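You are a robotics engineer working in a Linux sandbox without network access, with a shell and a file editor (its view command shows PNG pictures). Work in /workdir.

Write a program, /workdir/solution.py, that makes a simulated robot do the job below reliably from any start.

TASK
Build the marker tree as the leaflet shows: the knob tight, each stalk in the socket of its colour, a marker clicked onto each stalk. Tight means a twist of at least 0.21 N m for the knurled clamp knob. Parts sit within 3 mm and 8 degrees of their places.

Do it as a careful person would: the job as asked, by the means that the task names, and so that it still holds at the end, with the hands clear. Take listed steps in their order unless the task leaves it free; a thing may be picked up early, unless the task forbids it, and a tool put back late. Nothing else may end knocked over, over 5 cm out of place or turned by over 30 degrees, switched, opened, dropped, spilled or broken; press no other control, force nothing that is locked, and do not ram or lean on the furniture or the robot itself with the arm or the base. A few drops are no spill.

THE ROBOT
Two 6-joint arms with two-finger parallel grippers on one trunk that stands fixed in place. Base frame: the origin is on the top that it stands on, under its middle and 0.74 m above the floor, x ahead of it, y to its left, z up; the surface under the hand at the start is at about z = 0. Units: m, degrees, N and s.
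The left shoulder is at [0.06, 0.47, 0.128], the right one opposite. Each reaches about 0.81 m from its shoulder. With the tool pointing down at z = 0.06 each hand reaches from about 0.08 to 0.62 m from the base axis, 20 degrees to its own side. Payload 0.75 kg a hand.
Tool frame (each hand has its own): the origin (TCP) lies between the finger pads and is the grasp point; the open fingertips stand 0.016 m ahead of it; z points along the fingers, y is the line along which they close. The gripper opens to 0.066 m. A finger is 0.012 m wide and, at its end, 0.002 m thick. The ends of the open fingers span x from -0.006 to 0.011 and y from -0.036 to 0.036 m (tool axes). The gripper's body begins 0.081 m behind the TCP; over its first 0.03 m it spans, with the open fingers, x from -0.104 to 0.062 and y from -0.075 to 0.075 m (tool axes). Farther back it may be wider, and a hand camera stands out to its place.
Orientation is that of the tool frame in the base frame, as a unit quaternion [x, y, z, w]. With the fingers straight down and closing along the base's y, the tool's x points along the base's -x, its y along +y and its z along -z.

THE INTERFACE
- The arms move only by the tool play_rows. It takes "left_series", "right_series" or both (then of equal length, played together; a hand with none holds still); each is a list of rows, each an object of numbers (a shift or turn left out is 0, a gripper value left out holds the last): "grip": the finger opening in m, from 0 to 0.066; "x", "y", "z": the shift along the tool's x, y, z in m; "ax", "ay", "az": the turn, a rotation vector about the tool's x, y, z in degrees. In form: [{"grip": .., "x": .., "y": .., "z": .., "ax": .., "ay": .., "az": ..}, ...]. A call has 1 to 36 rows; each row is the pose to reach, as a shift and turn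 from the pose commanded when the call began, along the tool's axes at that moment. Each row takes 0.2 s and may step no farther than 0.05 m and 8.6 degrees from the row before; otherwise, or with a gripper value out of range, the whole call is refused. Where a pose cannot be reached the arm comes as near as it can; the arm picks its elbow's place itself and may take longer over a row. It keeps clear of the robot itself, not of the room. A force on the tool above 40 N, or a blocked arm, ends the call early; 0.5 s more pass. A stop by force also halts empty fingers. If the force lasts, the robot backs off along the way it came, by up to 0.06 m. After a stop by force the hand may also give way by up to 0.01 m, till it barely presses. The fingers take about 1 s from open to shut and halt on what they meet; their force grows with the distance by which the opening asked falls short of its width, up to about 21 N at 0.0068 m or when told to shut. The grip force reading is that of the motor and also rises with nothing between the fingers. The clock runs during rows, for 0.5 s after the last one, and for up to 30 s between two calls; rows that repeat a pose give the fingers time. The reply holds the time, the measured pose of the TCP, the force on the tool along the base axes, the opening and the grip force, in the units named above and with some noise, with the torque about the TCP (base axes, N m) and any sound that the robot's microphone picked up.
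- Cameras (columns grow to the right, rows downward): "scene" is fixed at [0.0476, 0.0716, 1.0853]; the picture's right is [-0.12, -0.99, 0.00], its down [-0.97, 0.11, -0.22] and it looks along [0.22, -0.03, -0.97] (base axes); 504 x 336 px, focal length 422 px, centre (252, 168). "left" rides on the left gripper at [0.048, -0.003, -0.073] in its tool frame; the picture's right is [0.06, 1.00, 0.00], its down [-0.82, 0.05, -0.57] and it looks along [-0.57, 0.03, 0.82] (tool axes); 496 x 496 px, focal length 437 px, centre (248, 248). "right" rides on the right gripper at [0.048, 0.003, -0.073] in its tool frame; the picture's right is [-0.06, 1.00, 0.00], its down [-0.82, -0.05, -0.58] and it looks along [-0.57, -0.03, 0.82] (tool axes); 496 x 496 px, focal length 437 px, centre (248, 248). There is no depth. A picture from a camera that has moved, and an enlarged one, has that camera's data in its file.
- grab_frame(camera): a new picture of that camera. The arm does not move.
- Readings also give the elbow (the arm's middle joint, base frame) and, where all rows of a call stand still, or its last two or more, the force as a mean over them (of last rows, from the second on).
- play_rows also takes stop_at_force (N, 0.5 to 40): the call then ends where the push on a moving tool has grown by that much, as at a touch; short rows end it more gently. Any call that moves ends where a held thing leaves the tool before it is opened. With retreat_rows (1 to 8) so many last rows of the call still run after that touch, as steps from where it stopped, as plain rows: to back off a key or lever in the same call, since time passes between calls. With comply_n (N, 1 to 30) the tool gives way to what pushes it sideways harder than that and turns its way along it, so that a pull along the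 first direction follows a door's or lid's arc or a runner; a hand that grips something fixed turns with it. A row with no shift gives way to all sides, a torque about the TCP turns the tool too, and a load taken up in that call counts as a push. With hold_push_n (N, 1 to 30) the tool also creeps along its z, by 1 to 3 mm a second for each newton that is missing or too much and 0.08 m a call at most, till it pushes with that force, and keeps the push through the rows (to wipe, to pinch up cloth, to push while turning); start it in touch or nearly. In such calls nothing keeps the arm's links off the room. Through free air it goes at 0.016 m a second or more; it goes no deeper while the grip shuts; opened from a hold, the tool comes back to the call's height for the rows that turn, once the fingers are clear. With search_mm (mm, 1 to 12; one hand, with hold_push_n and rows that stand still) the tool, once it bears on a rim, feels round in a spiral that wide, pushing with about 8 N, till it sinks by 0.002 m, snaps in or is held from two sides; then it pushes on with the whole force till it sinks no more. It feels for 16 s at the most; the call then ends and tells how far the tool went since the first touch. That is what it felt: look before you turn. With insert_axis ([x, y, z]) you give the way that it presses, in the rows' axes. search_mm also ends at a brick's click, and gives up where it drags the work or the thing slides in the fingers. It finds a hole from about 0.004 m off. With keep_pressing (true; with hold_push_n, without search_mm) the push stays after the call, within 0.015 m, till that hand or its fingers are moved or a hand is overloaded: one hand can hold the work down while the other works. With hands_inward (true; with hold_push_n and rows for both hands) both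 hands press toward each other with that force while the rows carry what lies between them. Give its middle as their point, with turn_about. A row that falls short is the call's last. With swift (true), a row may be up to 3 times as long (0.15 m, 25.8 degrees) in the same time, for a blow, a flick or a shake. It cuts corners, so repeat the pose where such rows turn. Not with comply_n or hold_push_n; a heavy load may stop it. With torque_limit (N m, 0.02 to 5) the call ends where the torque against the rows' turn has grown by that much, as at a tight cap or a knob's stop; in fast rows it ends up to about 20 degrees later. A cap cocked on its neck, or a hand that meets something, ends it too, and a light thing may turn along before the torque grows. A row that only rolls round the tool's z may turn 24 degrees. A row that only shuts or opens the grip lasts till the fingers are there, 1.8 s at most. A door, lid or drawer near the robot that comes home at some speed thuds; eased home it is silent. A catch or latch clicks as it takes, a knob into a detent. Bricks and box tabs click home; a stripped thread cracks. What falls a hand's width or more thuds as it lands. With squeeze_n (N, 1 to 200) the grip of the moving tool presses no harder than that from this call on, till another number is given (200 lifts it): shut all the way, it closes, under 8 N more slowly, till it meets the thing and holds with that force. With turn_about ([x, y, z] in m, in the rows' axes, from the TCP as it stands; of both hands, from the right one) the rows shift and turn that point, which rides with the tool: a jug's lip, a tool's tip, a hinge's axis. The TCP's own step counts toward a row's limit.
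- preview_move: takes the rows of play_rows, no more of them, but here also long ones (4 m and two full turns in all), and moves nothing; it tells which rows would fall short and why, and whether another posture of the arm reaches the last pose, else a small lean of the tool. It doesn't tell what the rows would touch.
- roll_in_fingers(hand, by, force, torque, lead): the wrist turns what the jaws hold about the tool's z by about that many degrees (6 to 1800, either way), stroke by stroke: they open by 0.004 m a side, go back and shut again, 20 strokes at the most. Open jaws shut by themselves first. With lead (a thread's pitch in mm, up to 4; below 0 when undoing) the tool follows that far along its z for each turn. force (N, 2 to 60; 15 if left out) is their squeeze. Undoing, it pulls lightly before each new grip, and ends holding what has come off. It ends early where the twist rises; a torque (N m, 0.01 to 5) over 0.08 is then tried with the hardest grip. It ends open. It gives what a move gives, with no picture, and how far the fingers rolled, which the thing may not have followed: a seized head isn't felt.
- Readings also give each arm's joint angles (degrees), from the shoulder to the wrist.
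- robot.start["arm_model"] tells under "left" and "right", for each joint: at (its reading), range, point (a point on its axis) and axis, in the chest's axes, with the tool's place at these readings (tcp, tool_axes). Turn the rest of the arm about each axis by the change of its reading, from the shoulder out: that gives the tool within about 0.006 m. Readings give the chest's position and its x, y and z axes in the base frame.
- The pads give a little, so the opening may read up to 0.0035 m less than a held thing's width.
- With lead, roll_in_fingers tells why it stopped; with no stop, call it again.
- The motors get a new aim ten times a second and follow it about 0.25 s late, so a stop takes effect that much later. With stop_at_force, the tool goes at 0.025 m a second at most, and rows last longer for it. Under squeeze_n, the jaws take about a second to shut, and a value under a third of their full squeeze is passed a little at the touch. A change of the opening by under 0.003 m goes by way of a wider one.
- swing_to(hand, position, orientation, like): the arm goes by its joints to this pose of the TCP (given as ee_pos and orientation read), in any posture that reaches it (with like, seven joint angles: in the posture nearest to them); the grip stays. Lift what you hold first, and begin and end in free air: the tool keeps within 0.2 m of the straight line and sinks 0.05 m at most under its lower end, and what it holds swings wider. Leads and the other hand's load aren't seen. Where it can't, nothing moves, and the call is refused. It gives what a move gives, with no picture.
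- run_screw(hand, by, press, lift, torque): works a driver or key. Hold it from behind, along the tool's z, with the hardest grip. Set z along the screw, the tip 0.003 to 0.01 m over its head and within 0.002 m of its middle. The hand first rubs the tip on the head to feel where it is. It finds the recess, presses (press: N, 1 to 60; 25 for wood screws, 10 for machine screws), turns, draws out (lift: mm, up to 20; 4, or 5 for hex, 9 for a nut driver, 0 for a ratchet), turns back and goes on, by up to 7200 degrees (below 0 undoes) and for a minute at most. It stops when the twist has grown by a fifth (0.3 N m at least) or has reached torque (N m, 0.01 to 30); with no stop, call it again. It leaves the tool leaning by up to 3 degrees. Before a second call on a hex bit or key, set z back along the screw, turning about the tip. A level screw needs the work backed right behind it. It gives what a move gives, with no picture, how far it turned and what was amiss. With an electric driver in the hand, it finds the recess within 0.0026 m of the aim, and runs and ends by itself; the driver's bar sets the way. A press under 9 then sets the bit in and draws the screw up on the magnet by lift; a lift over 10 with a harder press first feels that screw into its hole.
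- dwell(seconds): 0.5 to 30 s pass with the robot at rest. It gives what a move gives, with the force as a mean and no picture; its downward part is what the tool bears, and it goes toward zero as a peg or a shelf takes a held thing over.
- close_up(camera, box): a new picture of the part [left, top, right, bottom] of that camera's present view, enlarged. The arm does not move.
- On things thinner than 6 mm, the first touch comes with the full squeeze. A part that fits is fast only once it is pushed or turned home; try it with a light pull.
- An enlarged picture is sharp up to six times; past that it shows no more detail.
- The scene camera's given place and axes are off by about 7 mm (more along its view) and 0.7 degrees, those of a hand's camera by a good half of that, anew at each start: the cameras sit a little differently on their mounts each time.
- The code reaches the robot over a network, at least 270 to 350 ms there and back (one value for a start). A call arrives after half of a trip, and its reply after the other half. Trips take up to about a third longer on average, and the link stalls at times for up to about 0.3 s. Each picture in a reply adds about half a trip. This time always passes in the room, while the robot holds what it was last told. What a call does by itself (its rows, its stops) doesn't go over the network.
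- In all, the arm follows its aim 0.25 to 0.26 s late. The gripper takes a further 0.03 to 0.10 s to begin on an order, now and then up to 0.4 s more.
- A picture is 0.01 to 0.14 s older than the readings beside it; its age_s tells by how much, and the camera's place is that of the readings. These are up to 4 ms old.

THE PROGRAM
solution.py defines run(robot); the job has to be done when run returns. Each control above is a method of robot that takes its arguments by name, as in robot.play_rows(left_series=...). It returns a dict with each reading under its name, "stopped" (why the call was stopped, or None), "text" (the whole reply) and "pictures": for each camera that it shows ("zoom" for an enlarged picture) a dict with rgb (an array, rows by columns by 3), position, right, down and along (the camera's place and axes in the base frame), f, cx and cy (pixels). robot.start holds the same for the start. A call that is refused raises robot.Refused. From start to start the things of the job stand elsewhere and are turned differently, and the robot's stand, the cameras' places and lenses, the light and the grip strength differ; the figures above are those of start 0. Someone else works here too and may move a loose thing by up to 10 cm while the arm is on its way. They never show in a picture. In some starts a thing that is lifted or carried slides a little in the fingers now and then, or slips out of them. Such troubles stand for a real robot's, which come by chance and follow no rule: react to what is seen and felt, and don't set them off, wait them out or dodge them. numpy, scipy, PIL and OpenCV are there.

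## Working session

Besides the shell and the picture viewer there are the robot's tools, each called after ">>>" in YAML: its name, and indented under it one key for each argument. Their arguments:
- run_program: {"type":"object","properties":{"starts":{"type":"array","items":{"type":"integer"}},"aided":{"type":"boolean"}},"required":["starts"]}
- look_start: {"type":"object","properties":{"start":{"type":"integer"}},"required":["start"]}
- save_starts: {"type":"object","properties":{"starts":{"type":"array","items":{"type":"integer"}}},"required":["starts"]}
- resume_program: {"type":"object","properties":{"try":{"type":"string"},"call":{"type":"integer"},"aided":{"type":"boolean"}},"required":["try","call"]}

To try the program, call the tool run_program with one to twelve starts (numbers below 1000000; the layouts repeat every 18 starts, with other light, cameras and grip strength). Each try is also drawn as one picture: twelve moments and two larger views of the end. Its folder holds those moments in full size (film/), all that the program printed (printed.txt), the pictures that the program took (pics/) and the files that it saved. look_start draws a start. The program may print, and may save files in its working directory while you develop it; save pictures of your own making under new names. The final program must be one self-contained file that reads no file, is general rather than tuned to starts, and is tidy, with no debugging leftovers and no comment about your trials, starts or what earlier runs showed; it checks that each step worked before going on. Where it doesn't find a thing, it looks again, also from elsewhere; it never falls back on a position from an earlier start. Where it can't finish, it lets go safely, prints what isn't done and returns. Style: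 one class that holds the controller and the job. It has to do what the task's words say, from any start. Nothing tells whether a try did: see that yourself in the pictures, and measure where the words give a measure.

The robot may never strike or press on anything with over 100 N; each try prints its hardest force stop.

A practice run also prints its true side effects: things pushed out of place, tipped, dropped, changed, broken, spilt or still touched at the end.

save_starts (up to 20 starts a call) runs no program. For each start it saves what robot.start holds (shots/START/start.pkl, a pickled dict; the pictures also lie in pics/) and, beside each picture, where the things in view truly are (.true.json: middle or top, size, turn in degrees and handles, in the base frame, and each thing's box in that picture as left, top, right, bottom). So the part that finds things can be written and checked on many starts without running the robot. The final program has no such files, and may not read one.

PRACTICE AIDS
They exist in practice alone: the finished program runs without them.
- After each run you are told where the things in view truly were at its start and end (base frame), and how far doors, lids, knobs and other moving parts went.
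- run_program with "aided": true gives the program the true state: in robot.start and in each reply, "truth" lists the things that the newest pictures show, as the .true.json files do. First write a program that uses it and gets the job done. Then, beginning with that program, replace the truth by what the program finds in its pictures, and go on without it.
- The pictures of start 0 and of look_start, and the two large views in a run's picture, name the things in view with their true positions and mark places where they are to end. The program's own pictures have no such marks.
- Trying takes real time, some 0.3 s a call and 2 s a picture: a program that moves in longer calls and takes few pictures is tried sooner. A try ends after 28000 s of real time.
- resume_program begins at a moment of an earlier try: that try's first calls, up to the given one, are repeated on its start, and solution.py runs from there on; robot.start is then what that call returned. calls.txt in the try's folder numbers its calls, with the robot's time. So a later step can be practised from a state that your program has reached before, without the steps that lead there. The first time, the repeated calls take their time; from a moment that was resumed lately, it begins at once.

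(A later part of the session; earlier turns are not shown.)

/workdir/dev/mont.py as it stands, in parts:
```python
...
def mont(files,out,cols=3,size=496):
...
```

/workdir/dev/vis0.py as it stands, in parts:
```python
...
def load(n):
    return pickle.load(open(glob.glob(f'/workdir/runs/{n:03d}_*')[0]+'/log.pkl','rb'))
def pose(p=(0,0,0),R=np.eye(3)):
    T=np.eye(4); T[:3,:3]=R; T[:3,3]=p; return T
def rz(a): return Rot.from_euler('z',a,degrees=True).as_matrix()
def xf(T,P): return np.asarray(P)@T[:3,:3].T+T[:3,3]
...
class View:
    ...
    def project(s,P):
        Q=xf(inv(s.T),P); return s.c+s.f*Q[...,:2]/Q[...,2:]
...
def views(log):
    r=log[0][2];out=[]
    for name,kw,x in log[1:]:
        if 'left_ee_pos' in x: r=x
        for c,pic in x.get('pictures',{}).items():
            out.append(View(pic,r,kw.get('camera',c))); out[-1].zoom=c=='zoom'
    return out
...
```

View /workdir/v/m.png

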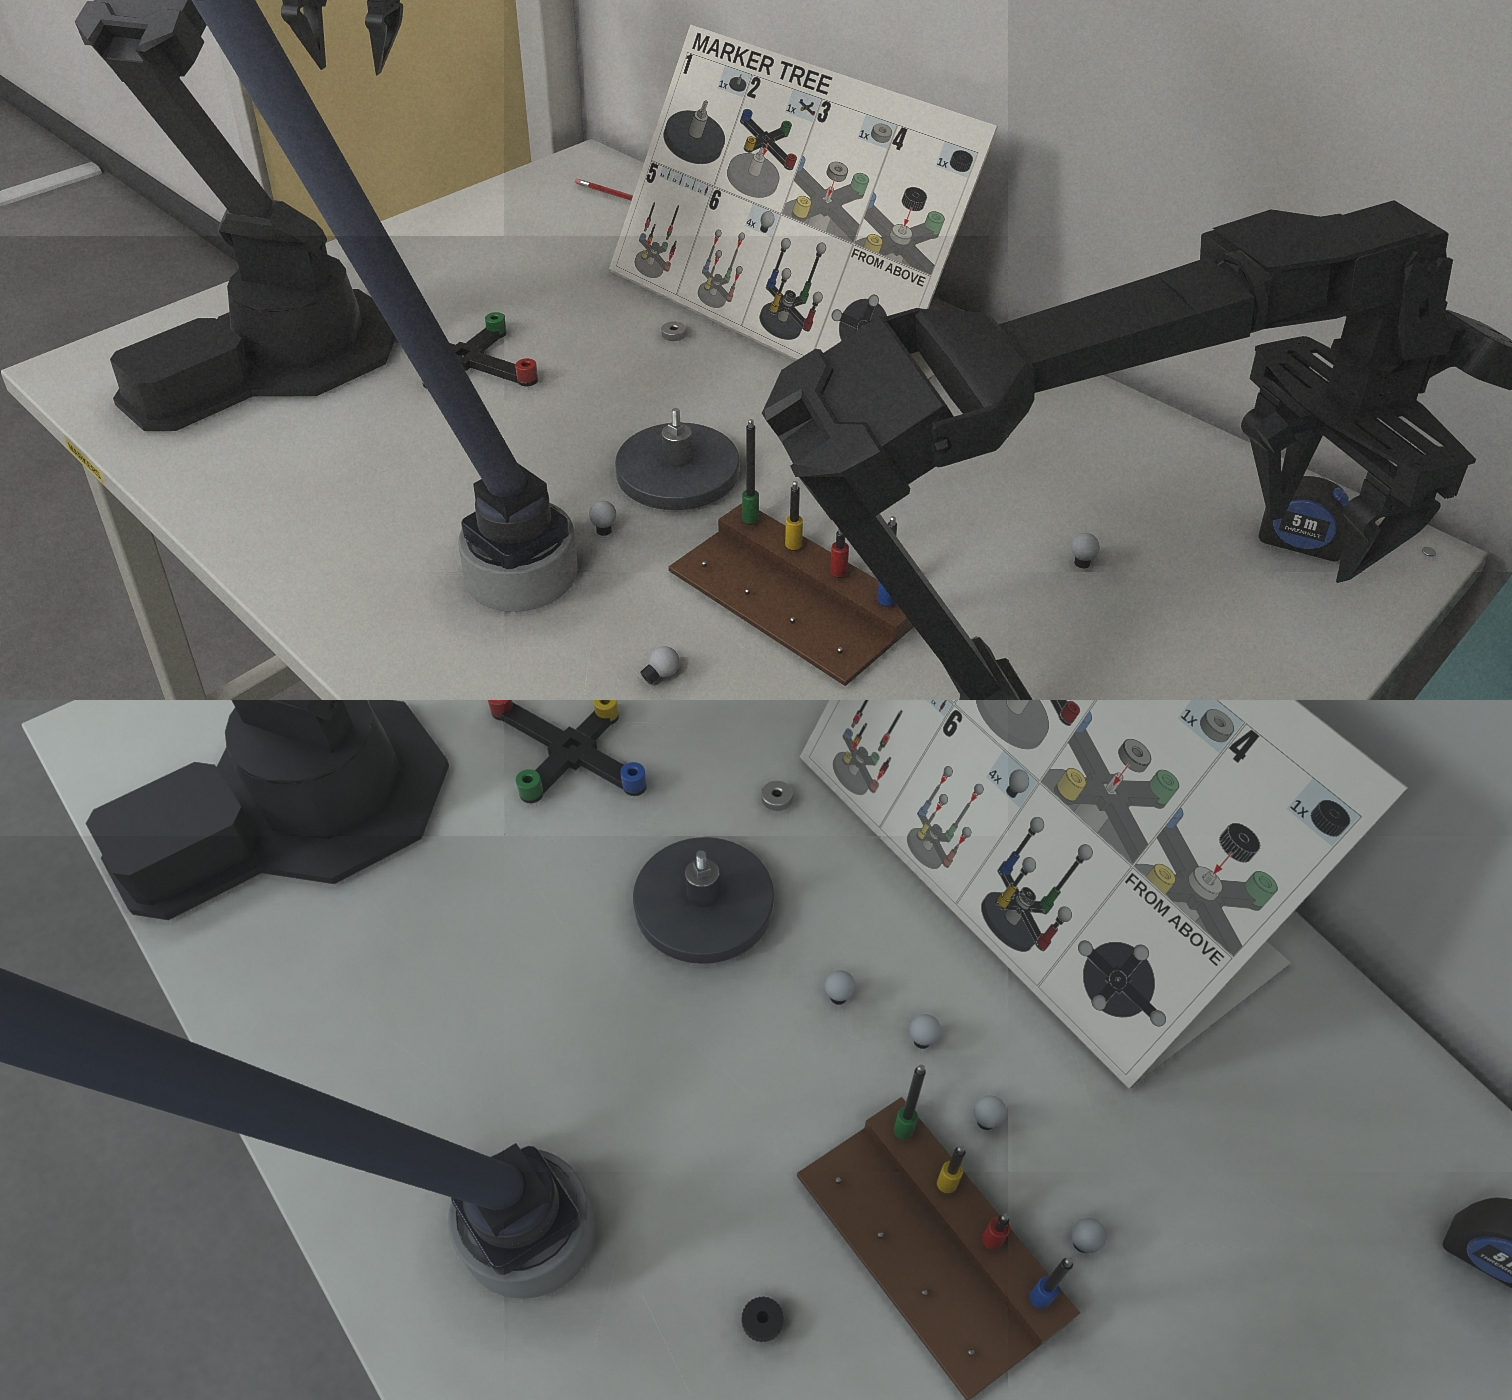

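```bash
cd /workdir/dev; cat > s1.py <<'E'
from vis0 import *
from mont import mont
out=[]
for n in (3,4,6):
    V=views(load(n))
    print(n,[(i,v.cam,'z' if v.zoom else '',v.r[v.cam+'_gripper_width'] if v.cam!='scene' else 0) for i,v in enumerate(V)])
V=views(load(3));W=views(load(4))
mont([V[0].rgb,V[4].rgb,V[2].rgb,W[2].rgb,W[5].rgb,W[8].rgb],'../v/m.png',3,496)
E
python3 s1.py; python3 - <<'E'
import json
for s in range(18):
    import glob
    T={}
    for f in glob.glob(f'/workdir/shots/{s}/pics/*.true.json'):
        for t in json.load(open(f))['things']: T[(t['name'],tuple(t['centre']))]=t
    j=json.load(open(f'/workdir/shots/{s}/pics/000_scene.json'))
    print(s,j.get('position'),[ (t['name'][:7],t['centre'][:2],t['yaw']) for t in T.values() if 'leaf' in t['name'] or 'foot' in t['name']], len(T))
E
```

```text
3 [(0, 'left', '', 0.0661), (1, 'left', '', 0.0661), (2, 'left', '', 0.0661), (3, 'left', '', 0.0), (4, 'left', '', 0.03), (5, 'left', '', 0.0661), (6, 'left', '', 0.0661), (7, 'left', 'z', 0.0661), (8, 'scene', 'z', 0), (9, 'scene', '', 0)]
4 [(0, 'left', '', 0.0661), (1, 'left', '', 0.0661), (2, 'left', '', 0.0661), (3, 'left', '', 0.0661), (4, 'left', '', 0.0661), (5, 'left', '', 0.0661), (6, 'left', '', 0.0661), (7, 'left', '', 0.0661), (8, 'left', '', 0.0661), (9, 'left', '', 0.0661), (10, 'left', 'z', 0.0661), (11, 'left', '', 0.0661), (12, 'left', 'z', 0.0661), (13, 'left', '', 0.0661), (14, 'left', 'z', 0.0661), (15, 'left', '', 0.0661), (16, 'left', '', 0.0661), (17, 'left', '', 0.0661), (18, 'left', 'z', 0.0661), (19, 'left', '', 0.0661), (20, 'left', '', 0.0661), (21, 'left', '', 0.0661), (22, 'left', '', 0.0661), (23, 'left', '', 0.0661), (24, 'left', '', 0.0661), (25, 'right', '', 0.0661), (26, 'right', '', 0.0661), (27, 'right', '', 0.0661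), (28, 'right', '', 0.0661), (29, 'right', '', 0.0661), (30, 'right', '', 0.0661), (31, 'right', '', 0.0661), (32, 'right', '', 0.0661), (33, 'right', '', 0.0661), (34, 'right', 'z', 0.0661), (35, 'right', '', 0.0661), (36, 'right', 'z', 0.0661)]
6 [(0, 'right', '', 0.0661), (1, 'right', '', 0.0661), (2, 'right', '', 0.0661), (3, 'scene', '', 0), (4, 'scene', 'z', 0), (5, 'left', '', 0.0144)]
0 [0.0476, 0.0716, 1.0853] [('marker ', [0.244, -0.057], 165.0)] 14
1 [0.1072, -0.1453, 1.0185] [('marker ', [0.306, 0.05], -103.0), ('leaflet', [0.616, 0.045], -88.0)] 13
2 [0.0492, 0.1101, 1.1038] [('marker ', [0.221, -0.033], -91.0), ('leaflet', [0.604, 0.097], -91.0)] 16
3 [-0.0207, 0.0413, 1.0894] [('marker ', [0.192, -0.022], -141.0)] 14
4 [-0.1744, 0.3403, 1.3271] [('marker ', [0.159, 0.019], -98.0), ('leaflet', [0.553, 0.015], -90.0)] 15
5 [-0.5269, 0.7741, 0.9357] [('marker ', [0.34, -0.057], -80.0), ('leaflet', [0.542, -0.038], -85.0)] 16
6 [0.0083, 0.7563, 1.1446] [('marker ', [0.187, 0.028], 69.0), ('leaflet', [0.611, 0.158], -92.0)] 16
7 [-0.513, -0.793, 0.844] [('marker ', [0.196, 0.005], -85.0), ('leaflet', [0.509, 0.142], -87.0)] 15
8 [-0.1061, 0.064, 1.0547] [('marker ', [0.183, -0.059], 48.0)] 14
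9 [-0.1498, 0.4515, 0.8733] [('marker ', [0.298, 0.161], 106.0), ('leaflet', [0.518, 0.072], -91.0)] 14
10 [-0.0101, -0.1139, 0.9718] [('marker ', [0.184, 0.005], 23.0), ('leaflet', [0.603, 0.039], -91.0)] 14
11 [-0.0512, 0.2004, 0.9771] [('marker ', [0.239, 0.049], 85.0), ('leaflet', [0.587, 0.143], -96.0)] 14
12 [-0.0197, -0.3255, 0.8821] [('marker ', [0.269, 0.167], -104.0), ('leaflet', [0.535, 0.043], -88.0)] 15
13 [-0.0466, 0.1589, 1.0701] [('marker ', [0.199, 0.024], 9.0)] 15
14 [0.004, 0.1981, 1.1234] [('marker ', [0.236, -0.066], -144.0)] 14
15 [0.0628, 0.1378, 1.0528] [('marker ', [0.236, 0.08], -34.0), ('leaflet', [0.583, -0.071], -90.0)] 15
16 [0.0287, -0.1744, 0.9457] [('marker ', [0.304, 0.08], 75.0), ('leaflet', [0.53, 0.183], -87.0)] 14
17 [0.0861, 0.1348, 1.0831] [('marker ', [0.316, -0.074], 11.0)] 14
```

View /workdir/v/m.png

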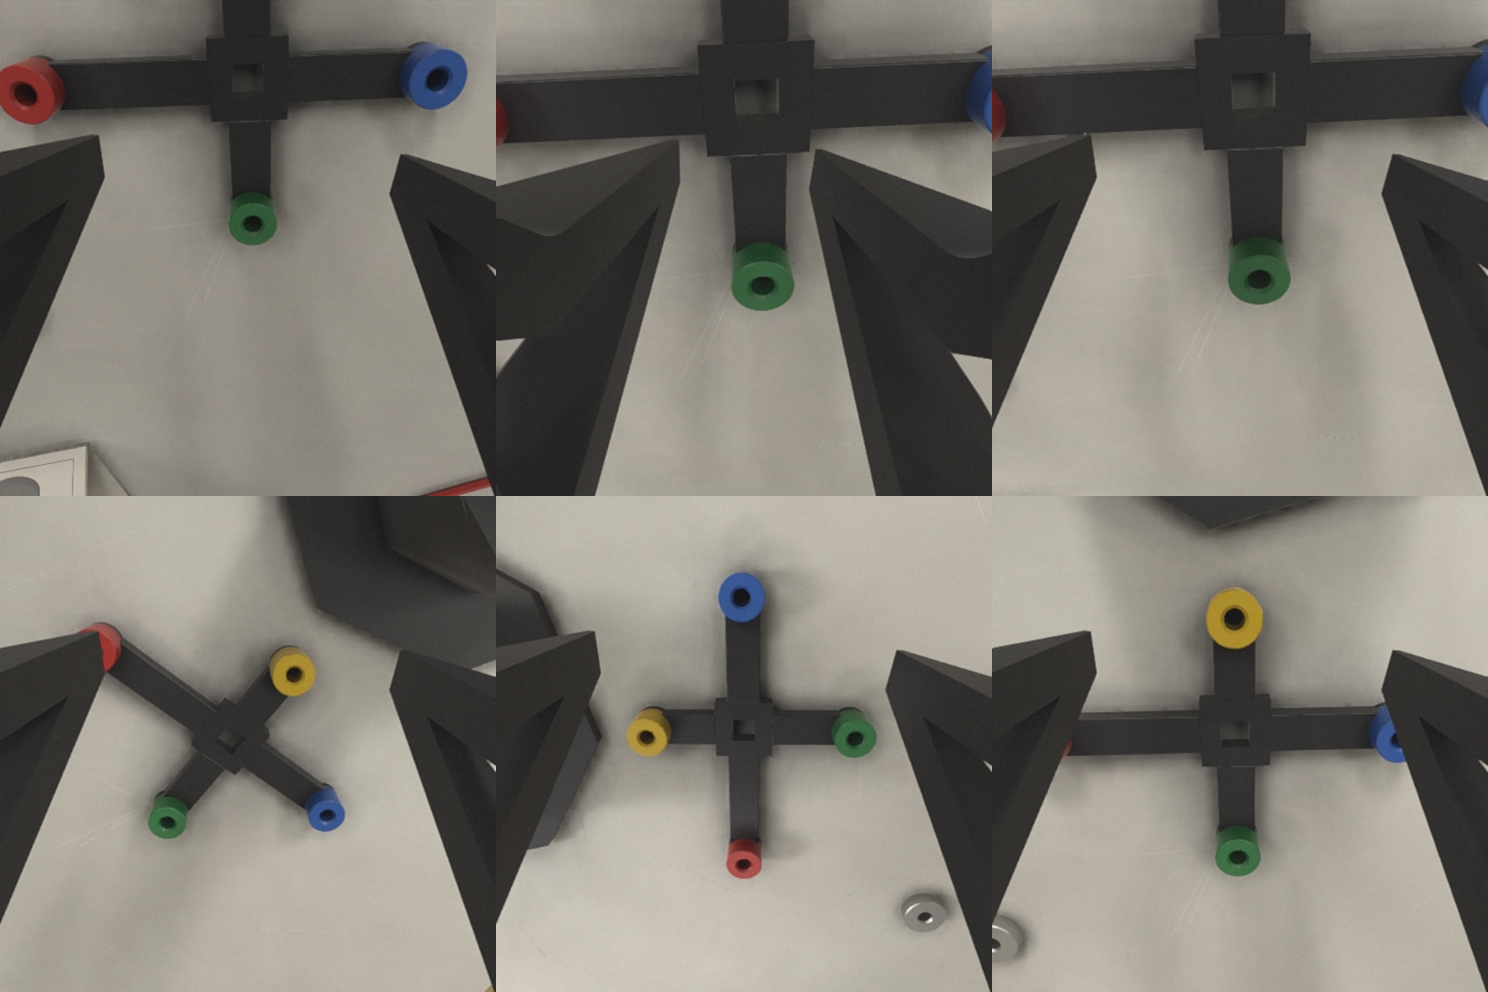

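```bash
cd /workdir/dev; cat > s2.py <<'E'
from vis0 import *
import json
def truth(s):
    T={}
    for f in glob.glob(f'/workdir/shots/{s}/pics/*.true.json'):
        for t in json.load(open(f))['things']: T[(t['name'],tuple(t['centre']))]=t
    return list(T.values())
print([t for t in truth(12) if 'leaf' in t['name'] or 'rack' in t['name']])
out=[]
for s in (12,7):
    L=pickle.load(open(f'/workdir/runs/007_start{s}/log.pkl','rb'));V=views(L)
    im=np.vstack([np.hstack([v.rgb for v in V[1+3*j:4+3*j]]) for j in range(3)]);v=V[1]
    t=[t for t in truth(s) if 'leaf' in t['name']][0]
    T=pose([*t['centre'][:2],0],rz(t['yaw']))@pose([0,-.0965,0],Rot.from_euler('x',63,degrees=True).as_matrix())
    g=np.stack(np.meshgrid(np.arange(-250,250,.75),np.arange(330,-30,-.75),[0]),-1)[:,:,0]/1000
    a=cv2.remap(im,(v.project(xf(T,g))-.5).astype(np.float32),None,cv2.INTER_LINEAR)
    t=[t for t in truth(s) if 'rack' in t['name']][0]
    T=pose([*t['centre'][:2],0.006],rz(t['yaw']))
    g=np.stack(np.meshgrid(np.arange(-125,125,.375),np.arange(90,-90,-.375),[0]),-1)[:,:,0]/1000
    b=cv2.remap(im,(v.project(xf(T,g))-.5).astype(np.float32),None,cv2.INTER_LINEAR)
    out.append(np.hstack([a,b]))
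cv2.imwrite('../v/m.png',np.vstack(out)[...,::-1])
E
python3 s2.py
```

```text
[{'name': 'leaflet', 'centre': [0.535, 0.043, 0.133], 'size': [0.42, 0.193, 0.265], 'yaw': -88.0, 'tilt': 0, 'foot_top_z': [0.0, 0.265], 'box': [0, 202, 496, 496]}, {'name': 'marker rack', 'centre': [0.24, -0.18, 0.01], 'size': [0.204, 0.1, 0.02], 'yaw': -90.0, 'tilt': 0, 'foot_top_z': [0.0, 0.02]}]
```

View /workdir/v/m.png

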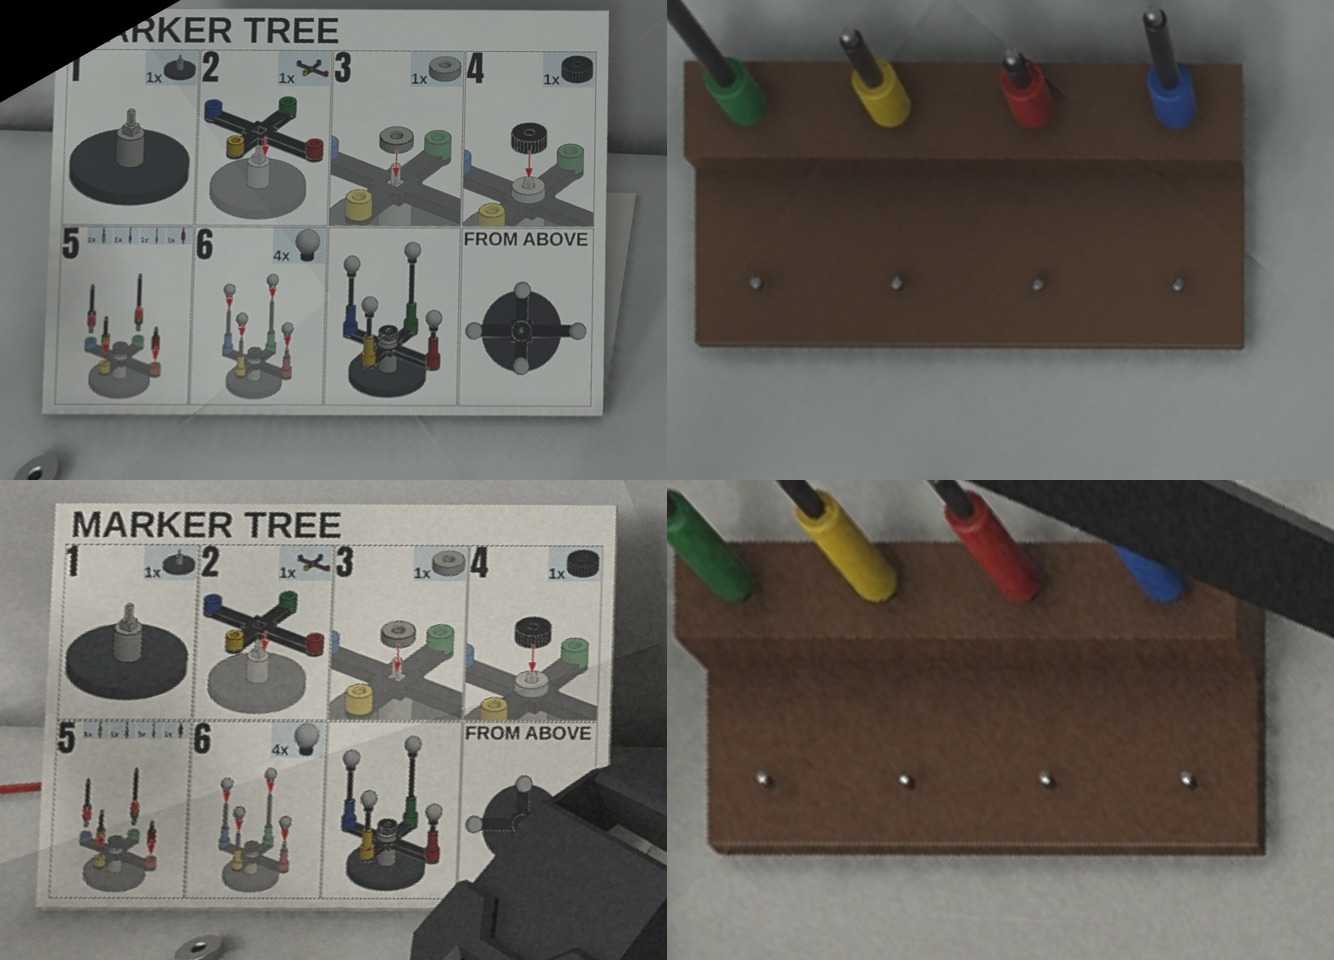

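```bash
cd /workdir/dev; cat kin2.py | head -40; timeout 300 python3 kin2.py | tail -20; cat e3.py | head -40; cat ../runs/005_start13/printed.txt | tail -5 | cut -c1-400
```

```text
from vis0 import *
log=load(4);V=views(log)
print([ {k:v for k,v in x.items() if k not in('pictures','truth')} for n,kw,x in log if n in('grab_frame','close_up')][9:11])
for h in ('left','right'):
    W=[v for v in V if v.cam==h and not v.zoom]
    Tr=[pose(v.r[h+'_ee_pos'],Rot.from_quat(v.r[h+'_orientation']).as_matrix()) for v in W]
    A=np.vstack([np.c_[T[:3,:3],np.eye(3)] for T in Tr]);b=np.concatenate([v.T0[:3,3]-T[:3,3] for v,T in zip(W,Tr)])
    x=np.linalg.lstsq(A,b,rcond=None)[0];print(h,x*1000,np.std(A@x-b)*1000)
    x=np.linalg.lstsq(A[:,:3],b,rcond=None)[0];print(h,x*1000,np.std(A[:,:3]@x-b)*1000)
    R0=Rot.from_matrix([T[:3,:3].T@v.T0[:3,:3] for v,T in zip(W,Tr)]);m=R0.mean()
    print((m.inv()*R0).as_rotvec(degrees=True).std(0),m.as_matrix().T)
    for v,T in list(zip(W,Tr))[:10]: print((inv(T)@v.T0)[:3,3]*1000)
import pickle
for s in range(18):
    r=pickle.load(open(f'../shots/{s}/start.pkl','rb'));o=[]
    for h in ('left','right'):
        v=View(r['pictures'][h]);T=pose(r[h+'_ee_pos'],Rot.from_quat(r[h+'_orientation']).as_matrix());D=inv(T)@v.T0
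        o+=[(D[:3,3]*1000).round(1),Rot.from_matrix(D[:3,:3]).as_euler('ZXZ',degrees=True).round(1),v.f]
    print(s,*o,r['left_ee_pos'],r['right_ee_pos'],r['pictures']['scene']['position'])
[ 45.5953   2.4623 -70.8292]
[ 45.662    2.9954 -70.2694]
0 [ 46.   -1.5 -72.7] [-93.3  35.1 179.8] 436.8 [ 47.9   2.5 -73.1] [-86.3  35.1 179.7] 436.8 [0.3945, 0.4698, 0.2022] [0.2794, -0.3546, 0.3093] [0.0476 0.0716 1.0853]
1 [ 48.8  -3.3 -72.8] [-93.2  35.1 179.8] 436.8 [ 47.7   3.2 -73.1] [-86.3  35.1 179.8] 436.8 [0.2879, -0.004, 0.2145] [0.3334, -0.2525, 0.2779] [ 0.1072 -0.1453  1.0185]
2 [ 47.1  -4.4 -72.3] [-93.4  35.1 179.9] 436.8 [ 47.8   3.  -73. ] [-86.4  35.1 179.9] 436.8 [0.3949, 0.4686, 0.2319] [0.3187, -0.3163, 0.24] [0.0492 0.1101 1.1038]
3 [ 46.4  -2.5 -72.4] [-93.3  35.1 179.9] 436.8 [ 47.8   3.  -73.1] [-86.5  35.1 179.9] 436.8 [0.3942, 0.4689, 0.2018] [0.2903, -0.3565, 0.3379] [-0.0207  0.0413  1.0894]
4 [ 49.3  -2.6 -72.3] [ -93.5   35.1 -180. ] 436.8 [ 47.3   3.1 -72.8] [ -86.6   35.1 -179.9] 436.8 [0.3495, 0.044, 0.2147] [0.3315, -0.2546, 0.268] [-0.1744  0.3403  1.3271]
5 [ 49.3  -4.1 -72.7] [ -93.4   34.9 -179.8] 436.8 [ 47.8   3.4 -73.2] [-86.5  35.  180. ] 436.8 [0.3955, 0.4716, 0.2518] [0.3511, -0.3668, 0.2584] [-0.5269  0.7741  0.9357]
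6 [ 48.1  -4.5 -72.6] [ -93.5   35.1 -179.9] 436.8 [ 48.    3.1 -73.3] [ -86.7   35.1 -179.9] 436.8 [0.287, 0.0099, 0.2149] [0.4165, -0.4142, 0.2504] [0.0083 0.7563 1.1446]
7 [ 46.7  -1.5 -72.5] [-93.3  35.2 179.9] 436.8 [ 47.9   2.5 -73.3] [ -86.7   35.2 -179.8] 436.8 [0.3513, 0.0303, 0.2136] [0.2997, -0.3657, 0.2609] [-0.513 -0.793  0.844]
8 [ 46.5  -2.8 -72.8] [-93.3  35.1 180. ] 436.8 [ 48.1   2.8 -73. ] [-86.6  35.1 180. ] 436.8 [0.3944, 0.4682, 0.2019] [0.2789, -0.3129, 0.34] [-0.1061  0.064   1.0547]
9 [ 46.7  -3.1 -72.7] [ -93.7   35.  -179.8] 436.8 [ 48.3   3.1 -72.9] [ -86.8   35.  -179.8] 436.8 [0.3319, 0.1209, 0.2437] [0.321, -0.1459, 0.2169] [-0.1498  0.4515  0.8733]
10 [ 47.8  -4.5 -72.3] [ -93.5   35.1 -179.8] 436.8 [ 47.8   2.9 -73. ] [ -86.7   35.1 -179.9] 436.8 [0.3502, 0.0395, 0.2149] [0.293, -0.1997, 0.3123] [-0.0101 -0.1139  0.9718]
11 [ 46.   -2.2 -72.3] [-93.4  35.1 180. ] 436.8 [ 47.9   2.8 -72.9] [-86.6  35.1 180. ] 436.8 [0.338, 0.1, 0.2158] [0.3134, -0.1635, 0.2602] [-0.0512  0.2004  0.9771]
12 [ 46.3  -3.3 -72.4] [ -93.4   35.1 -180. ] 436.8 [ 47.8   2.7 -73. ] [-86.6  35.1 180. ] 436.8 [0.3433, 0.0802, 0.2158] [0.3472, -0.2318, 0.2179] [-0.0197 -0.3255  0.8821]
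13 [ 49.2  -1.6 -72.3] [ -93.6   35.2 -179.9] 436.8 [ 45.5   2.4 -70.6] [ -86.8   35.1 -179.9] 436.8 [0.3964, 0.4686, 0.2777] [0.2906, -0.3003, 0.2853] [-0.0466  0.1589  1.0701]
14 [ 46.6  -1.4 -72.1] [ -93.4   35.1 -180. ] 436.8 [ 47.7   3.  -73.1] [-86.3  35.1 179.8] 436.8 [0.3958, 0.4687, 0.2674] [0.2702, -0.3557, 0.2736] [0.004  0.1981 1.1234]
15 [ 48.   -4.7 -72.5] [ -93.5   35.  -179.8] 436.8 [ 48.5   3.1 -73.1] [ -86.5   35.1 -180. ] 436.8 [0.2871, 0.0039, 0.2144] [0.418, -0.3185, 0.2169] [0.0628 0.1378 1.0528]
16 [ 48.6  -1.8 -72.6] [-93.2  35.1 179.9] 436.8 [ 47.6   2.7 -73.4] [ -86.5   35.2 -180. ] 436.8 [0.3455, 0.0663, 0.2149] [0.2903, -0.2024, 0.2928] [ 0.0287 -0.1744  0.9457]
17 [ 48.9  -1.8 -72.2] [-93.3  35.1 179.9] 436.8 [ 47.4   2.8 -73.2] [-86.4  35.1 179.8] 436.8 [0.3947, 0.4711, 0.2021] [0.2881, -0.3041, 0.3417] [0.0861 0.1348 1.0831]
def job(d):
    cmd={'left':pose([0.28,0.06,0.16],down(-62)),'right':pose([0.40,-0.30,0.17],down(27,20))}
    base=dict(cmd)
    for h in ('right','left'): d.swing(h,cmd[h][:3,3],cmd[h][:3,:3])
    rec=[]
    rng=np.random.default_rng(0)
    seq=[]
    for ax in range(3):
        for a in list(range(2,11,2))+list(range(9,-11,-1))[::1]+[-6,-3,0]:
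            if a>=0 or a%2==0 or ax==0: seq.append(np.eye(3)[ax]*a*0.001)
    for v in seq:
        kw={}
        for h in cmd:
            T=base[h].copy(); T[:3,3]+=rot((0,0,1),np.radians(-62 if h=='left' else 27))@v
            kw[h+'_series']=[row(cmd[h],T)]; cmd[h]=T
        r=d.call('play_rows',**kw); rec.append((dict(cmd),r))
    for i in range(4):
        r=d.call('dwell',seconds=1); rec.append((dict(cmd),r))
    pickle.dump(rec,open('rec.pkl','wb'))
    h='left'
    d.swing(h,[0.199,0.024,0.13],down(-72))
    d.go(h,[0.199-.004,0.024+0.001,0.05],down(-72),n=2); d.show(h); d.grab(h)
    d.rel(h,grip=0.0,hold=5); d.show(h); d.grab(h)
    d.rel(h,rv=(0,0,20),aspeed=3,hold=3); d.show(h,'twist'); r=d.grab(h); print(d.truth('marker foot',r))
    d.rel(h,(0,0,0.04),speed=0.005,hold=3); d.show(h,'lift'); r=d.grab(h); print(d.truth('marker foot',r))
    d.rel(h,(0.0,0.08,0.0),speed=0.01,hold=3); d.show(h,'carry')
    d.rel(h,(0,0,-0.04),speed=0.005,hold=3); d.show(h,'down')
    d.rel(h,grip=0.066,hold=3); d.rel(h,(0,0,0.1))
[{'name': 'marker foot', 'centre': [0.199, 0.024, 0.038], 'size': [0.12, 0.12, 0.076], 'yaw': 9.0, 'tilt': 0, 'foot_top_z': [0.0, 0.076]}]
87 lift t 97.3 left [0.1877, 0.0357, 0.0572] F [-1.8, 1.5, -18.7] T [-0.06, 0.11, -0.04] w 0.0243 33.0 q [73.6, 27.0, 0.0, 84.9, 0.1, 72.3, 21.8]  
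[{'name': 'marker foot', 'centre': [0.198, 0.033, 0.047], 'size': [0.12, 0.12, 0.076], 'yaw': 11.0, 'tilt': 4, 'foot_top_z': [0.005, 0.09]}]
89 carry t 101.0 left [0.1878, 0.1113, 0.0591] F [3.5, -10.4, -17.6] T [0.08, 0.14, 0.11] w 0.0239 33.0 q [70.4, 14.1, 0.0, 105.0, 0.1, 64.4, 19.2]  
90 down t 104.2 left [0.1891, 0.1083, 0.0488] F [-5.0, 9.2, 20.0] T [0.36, 0.01, 0.09] w 0.0239 33.0 q [70.3, 14.3, 0.0, 107.0, 0.1, 59.9, 19.1]  
```

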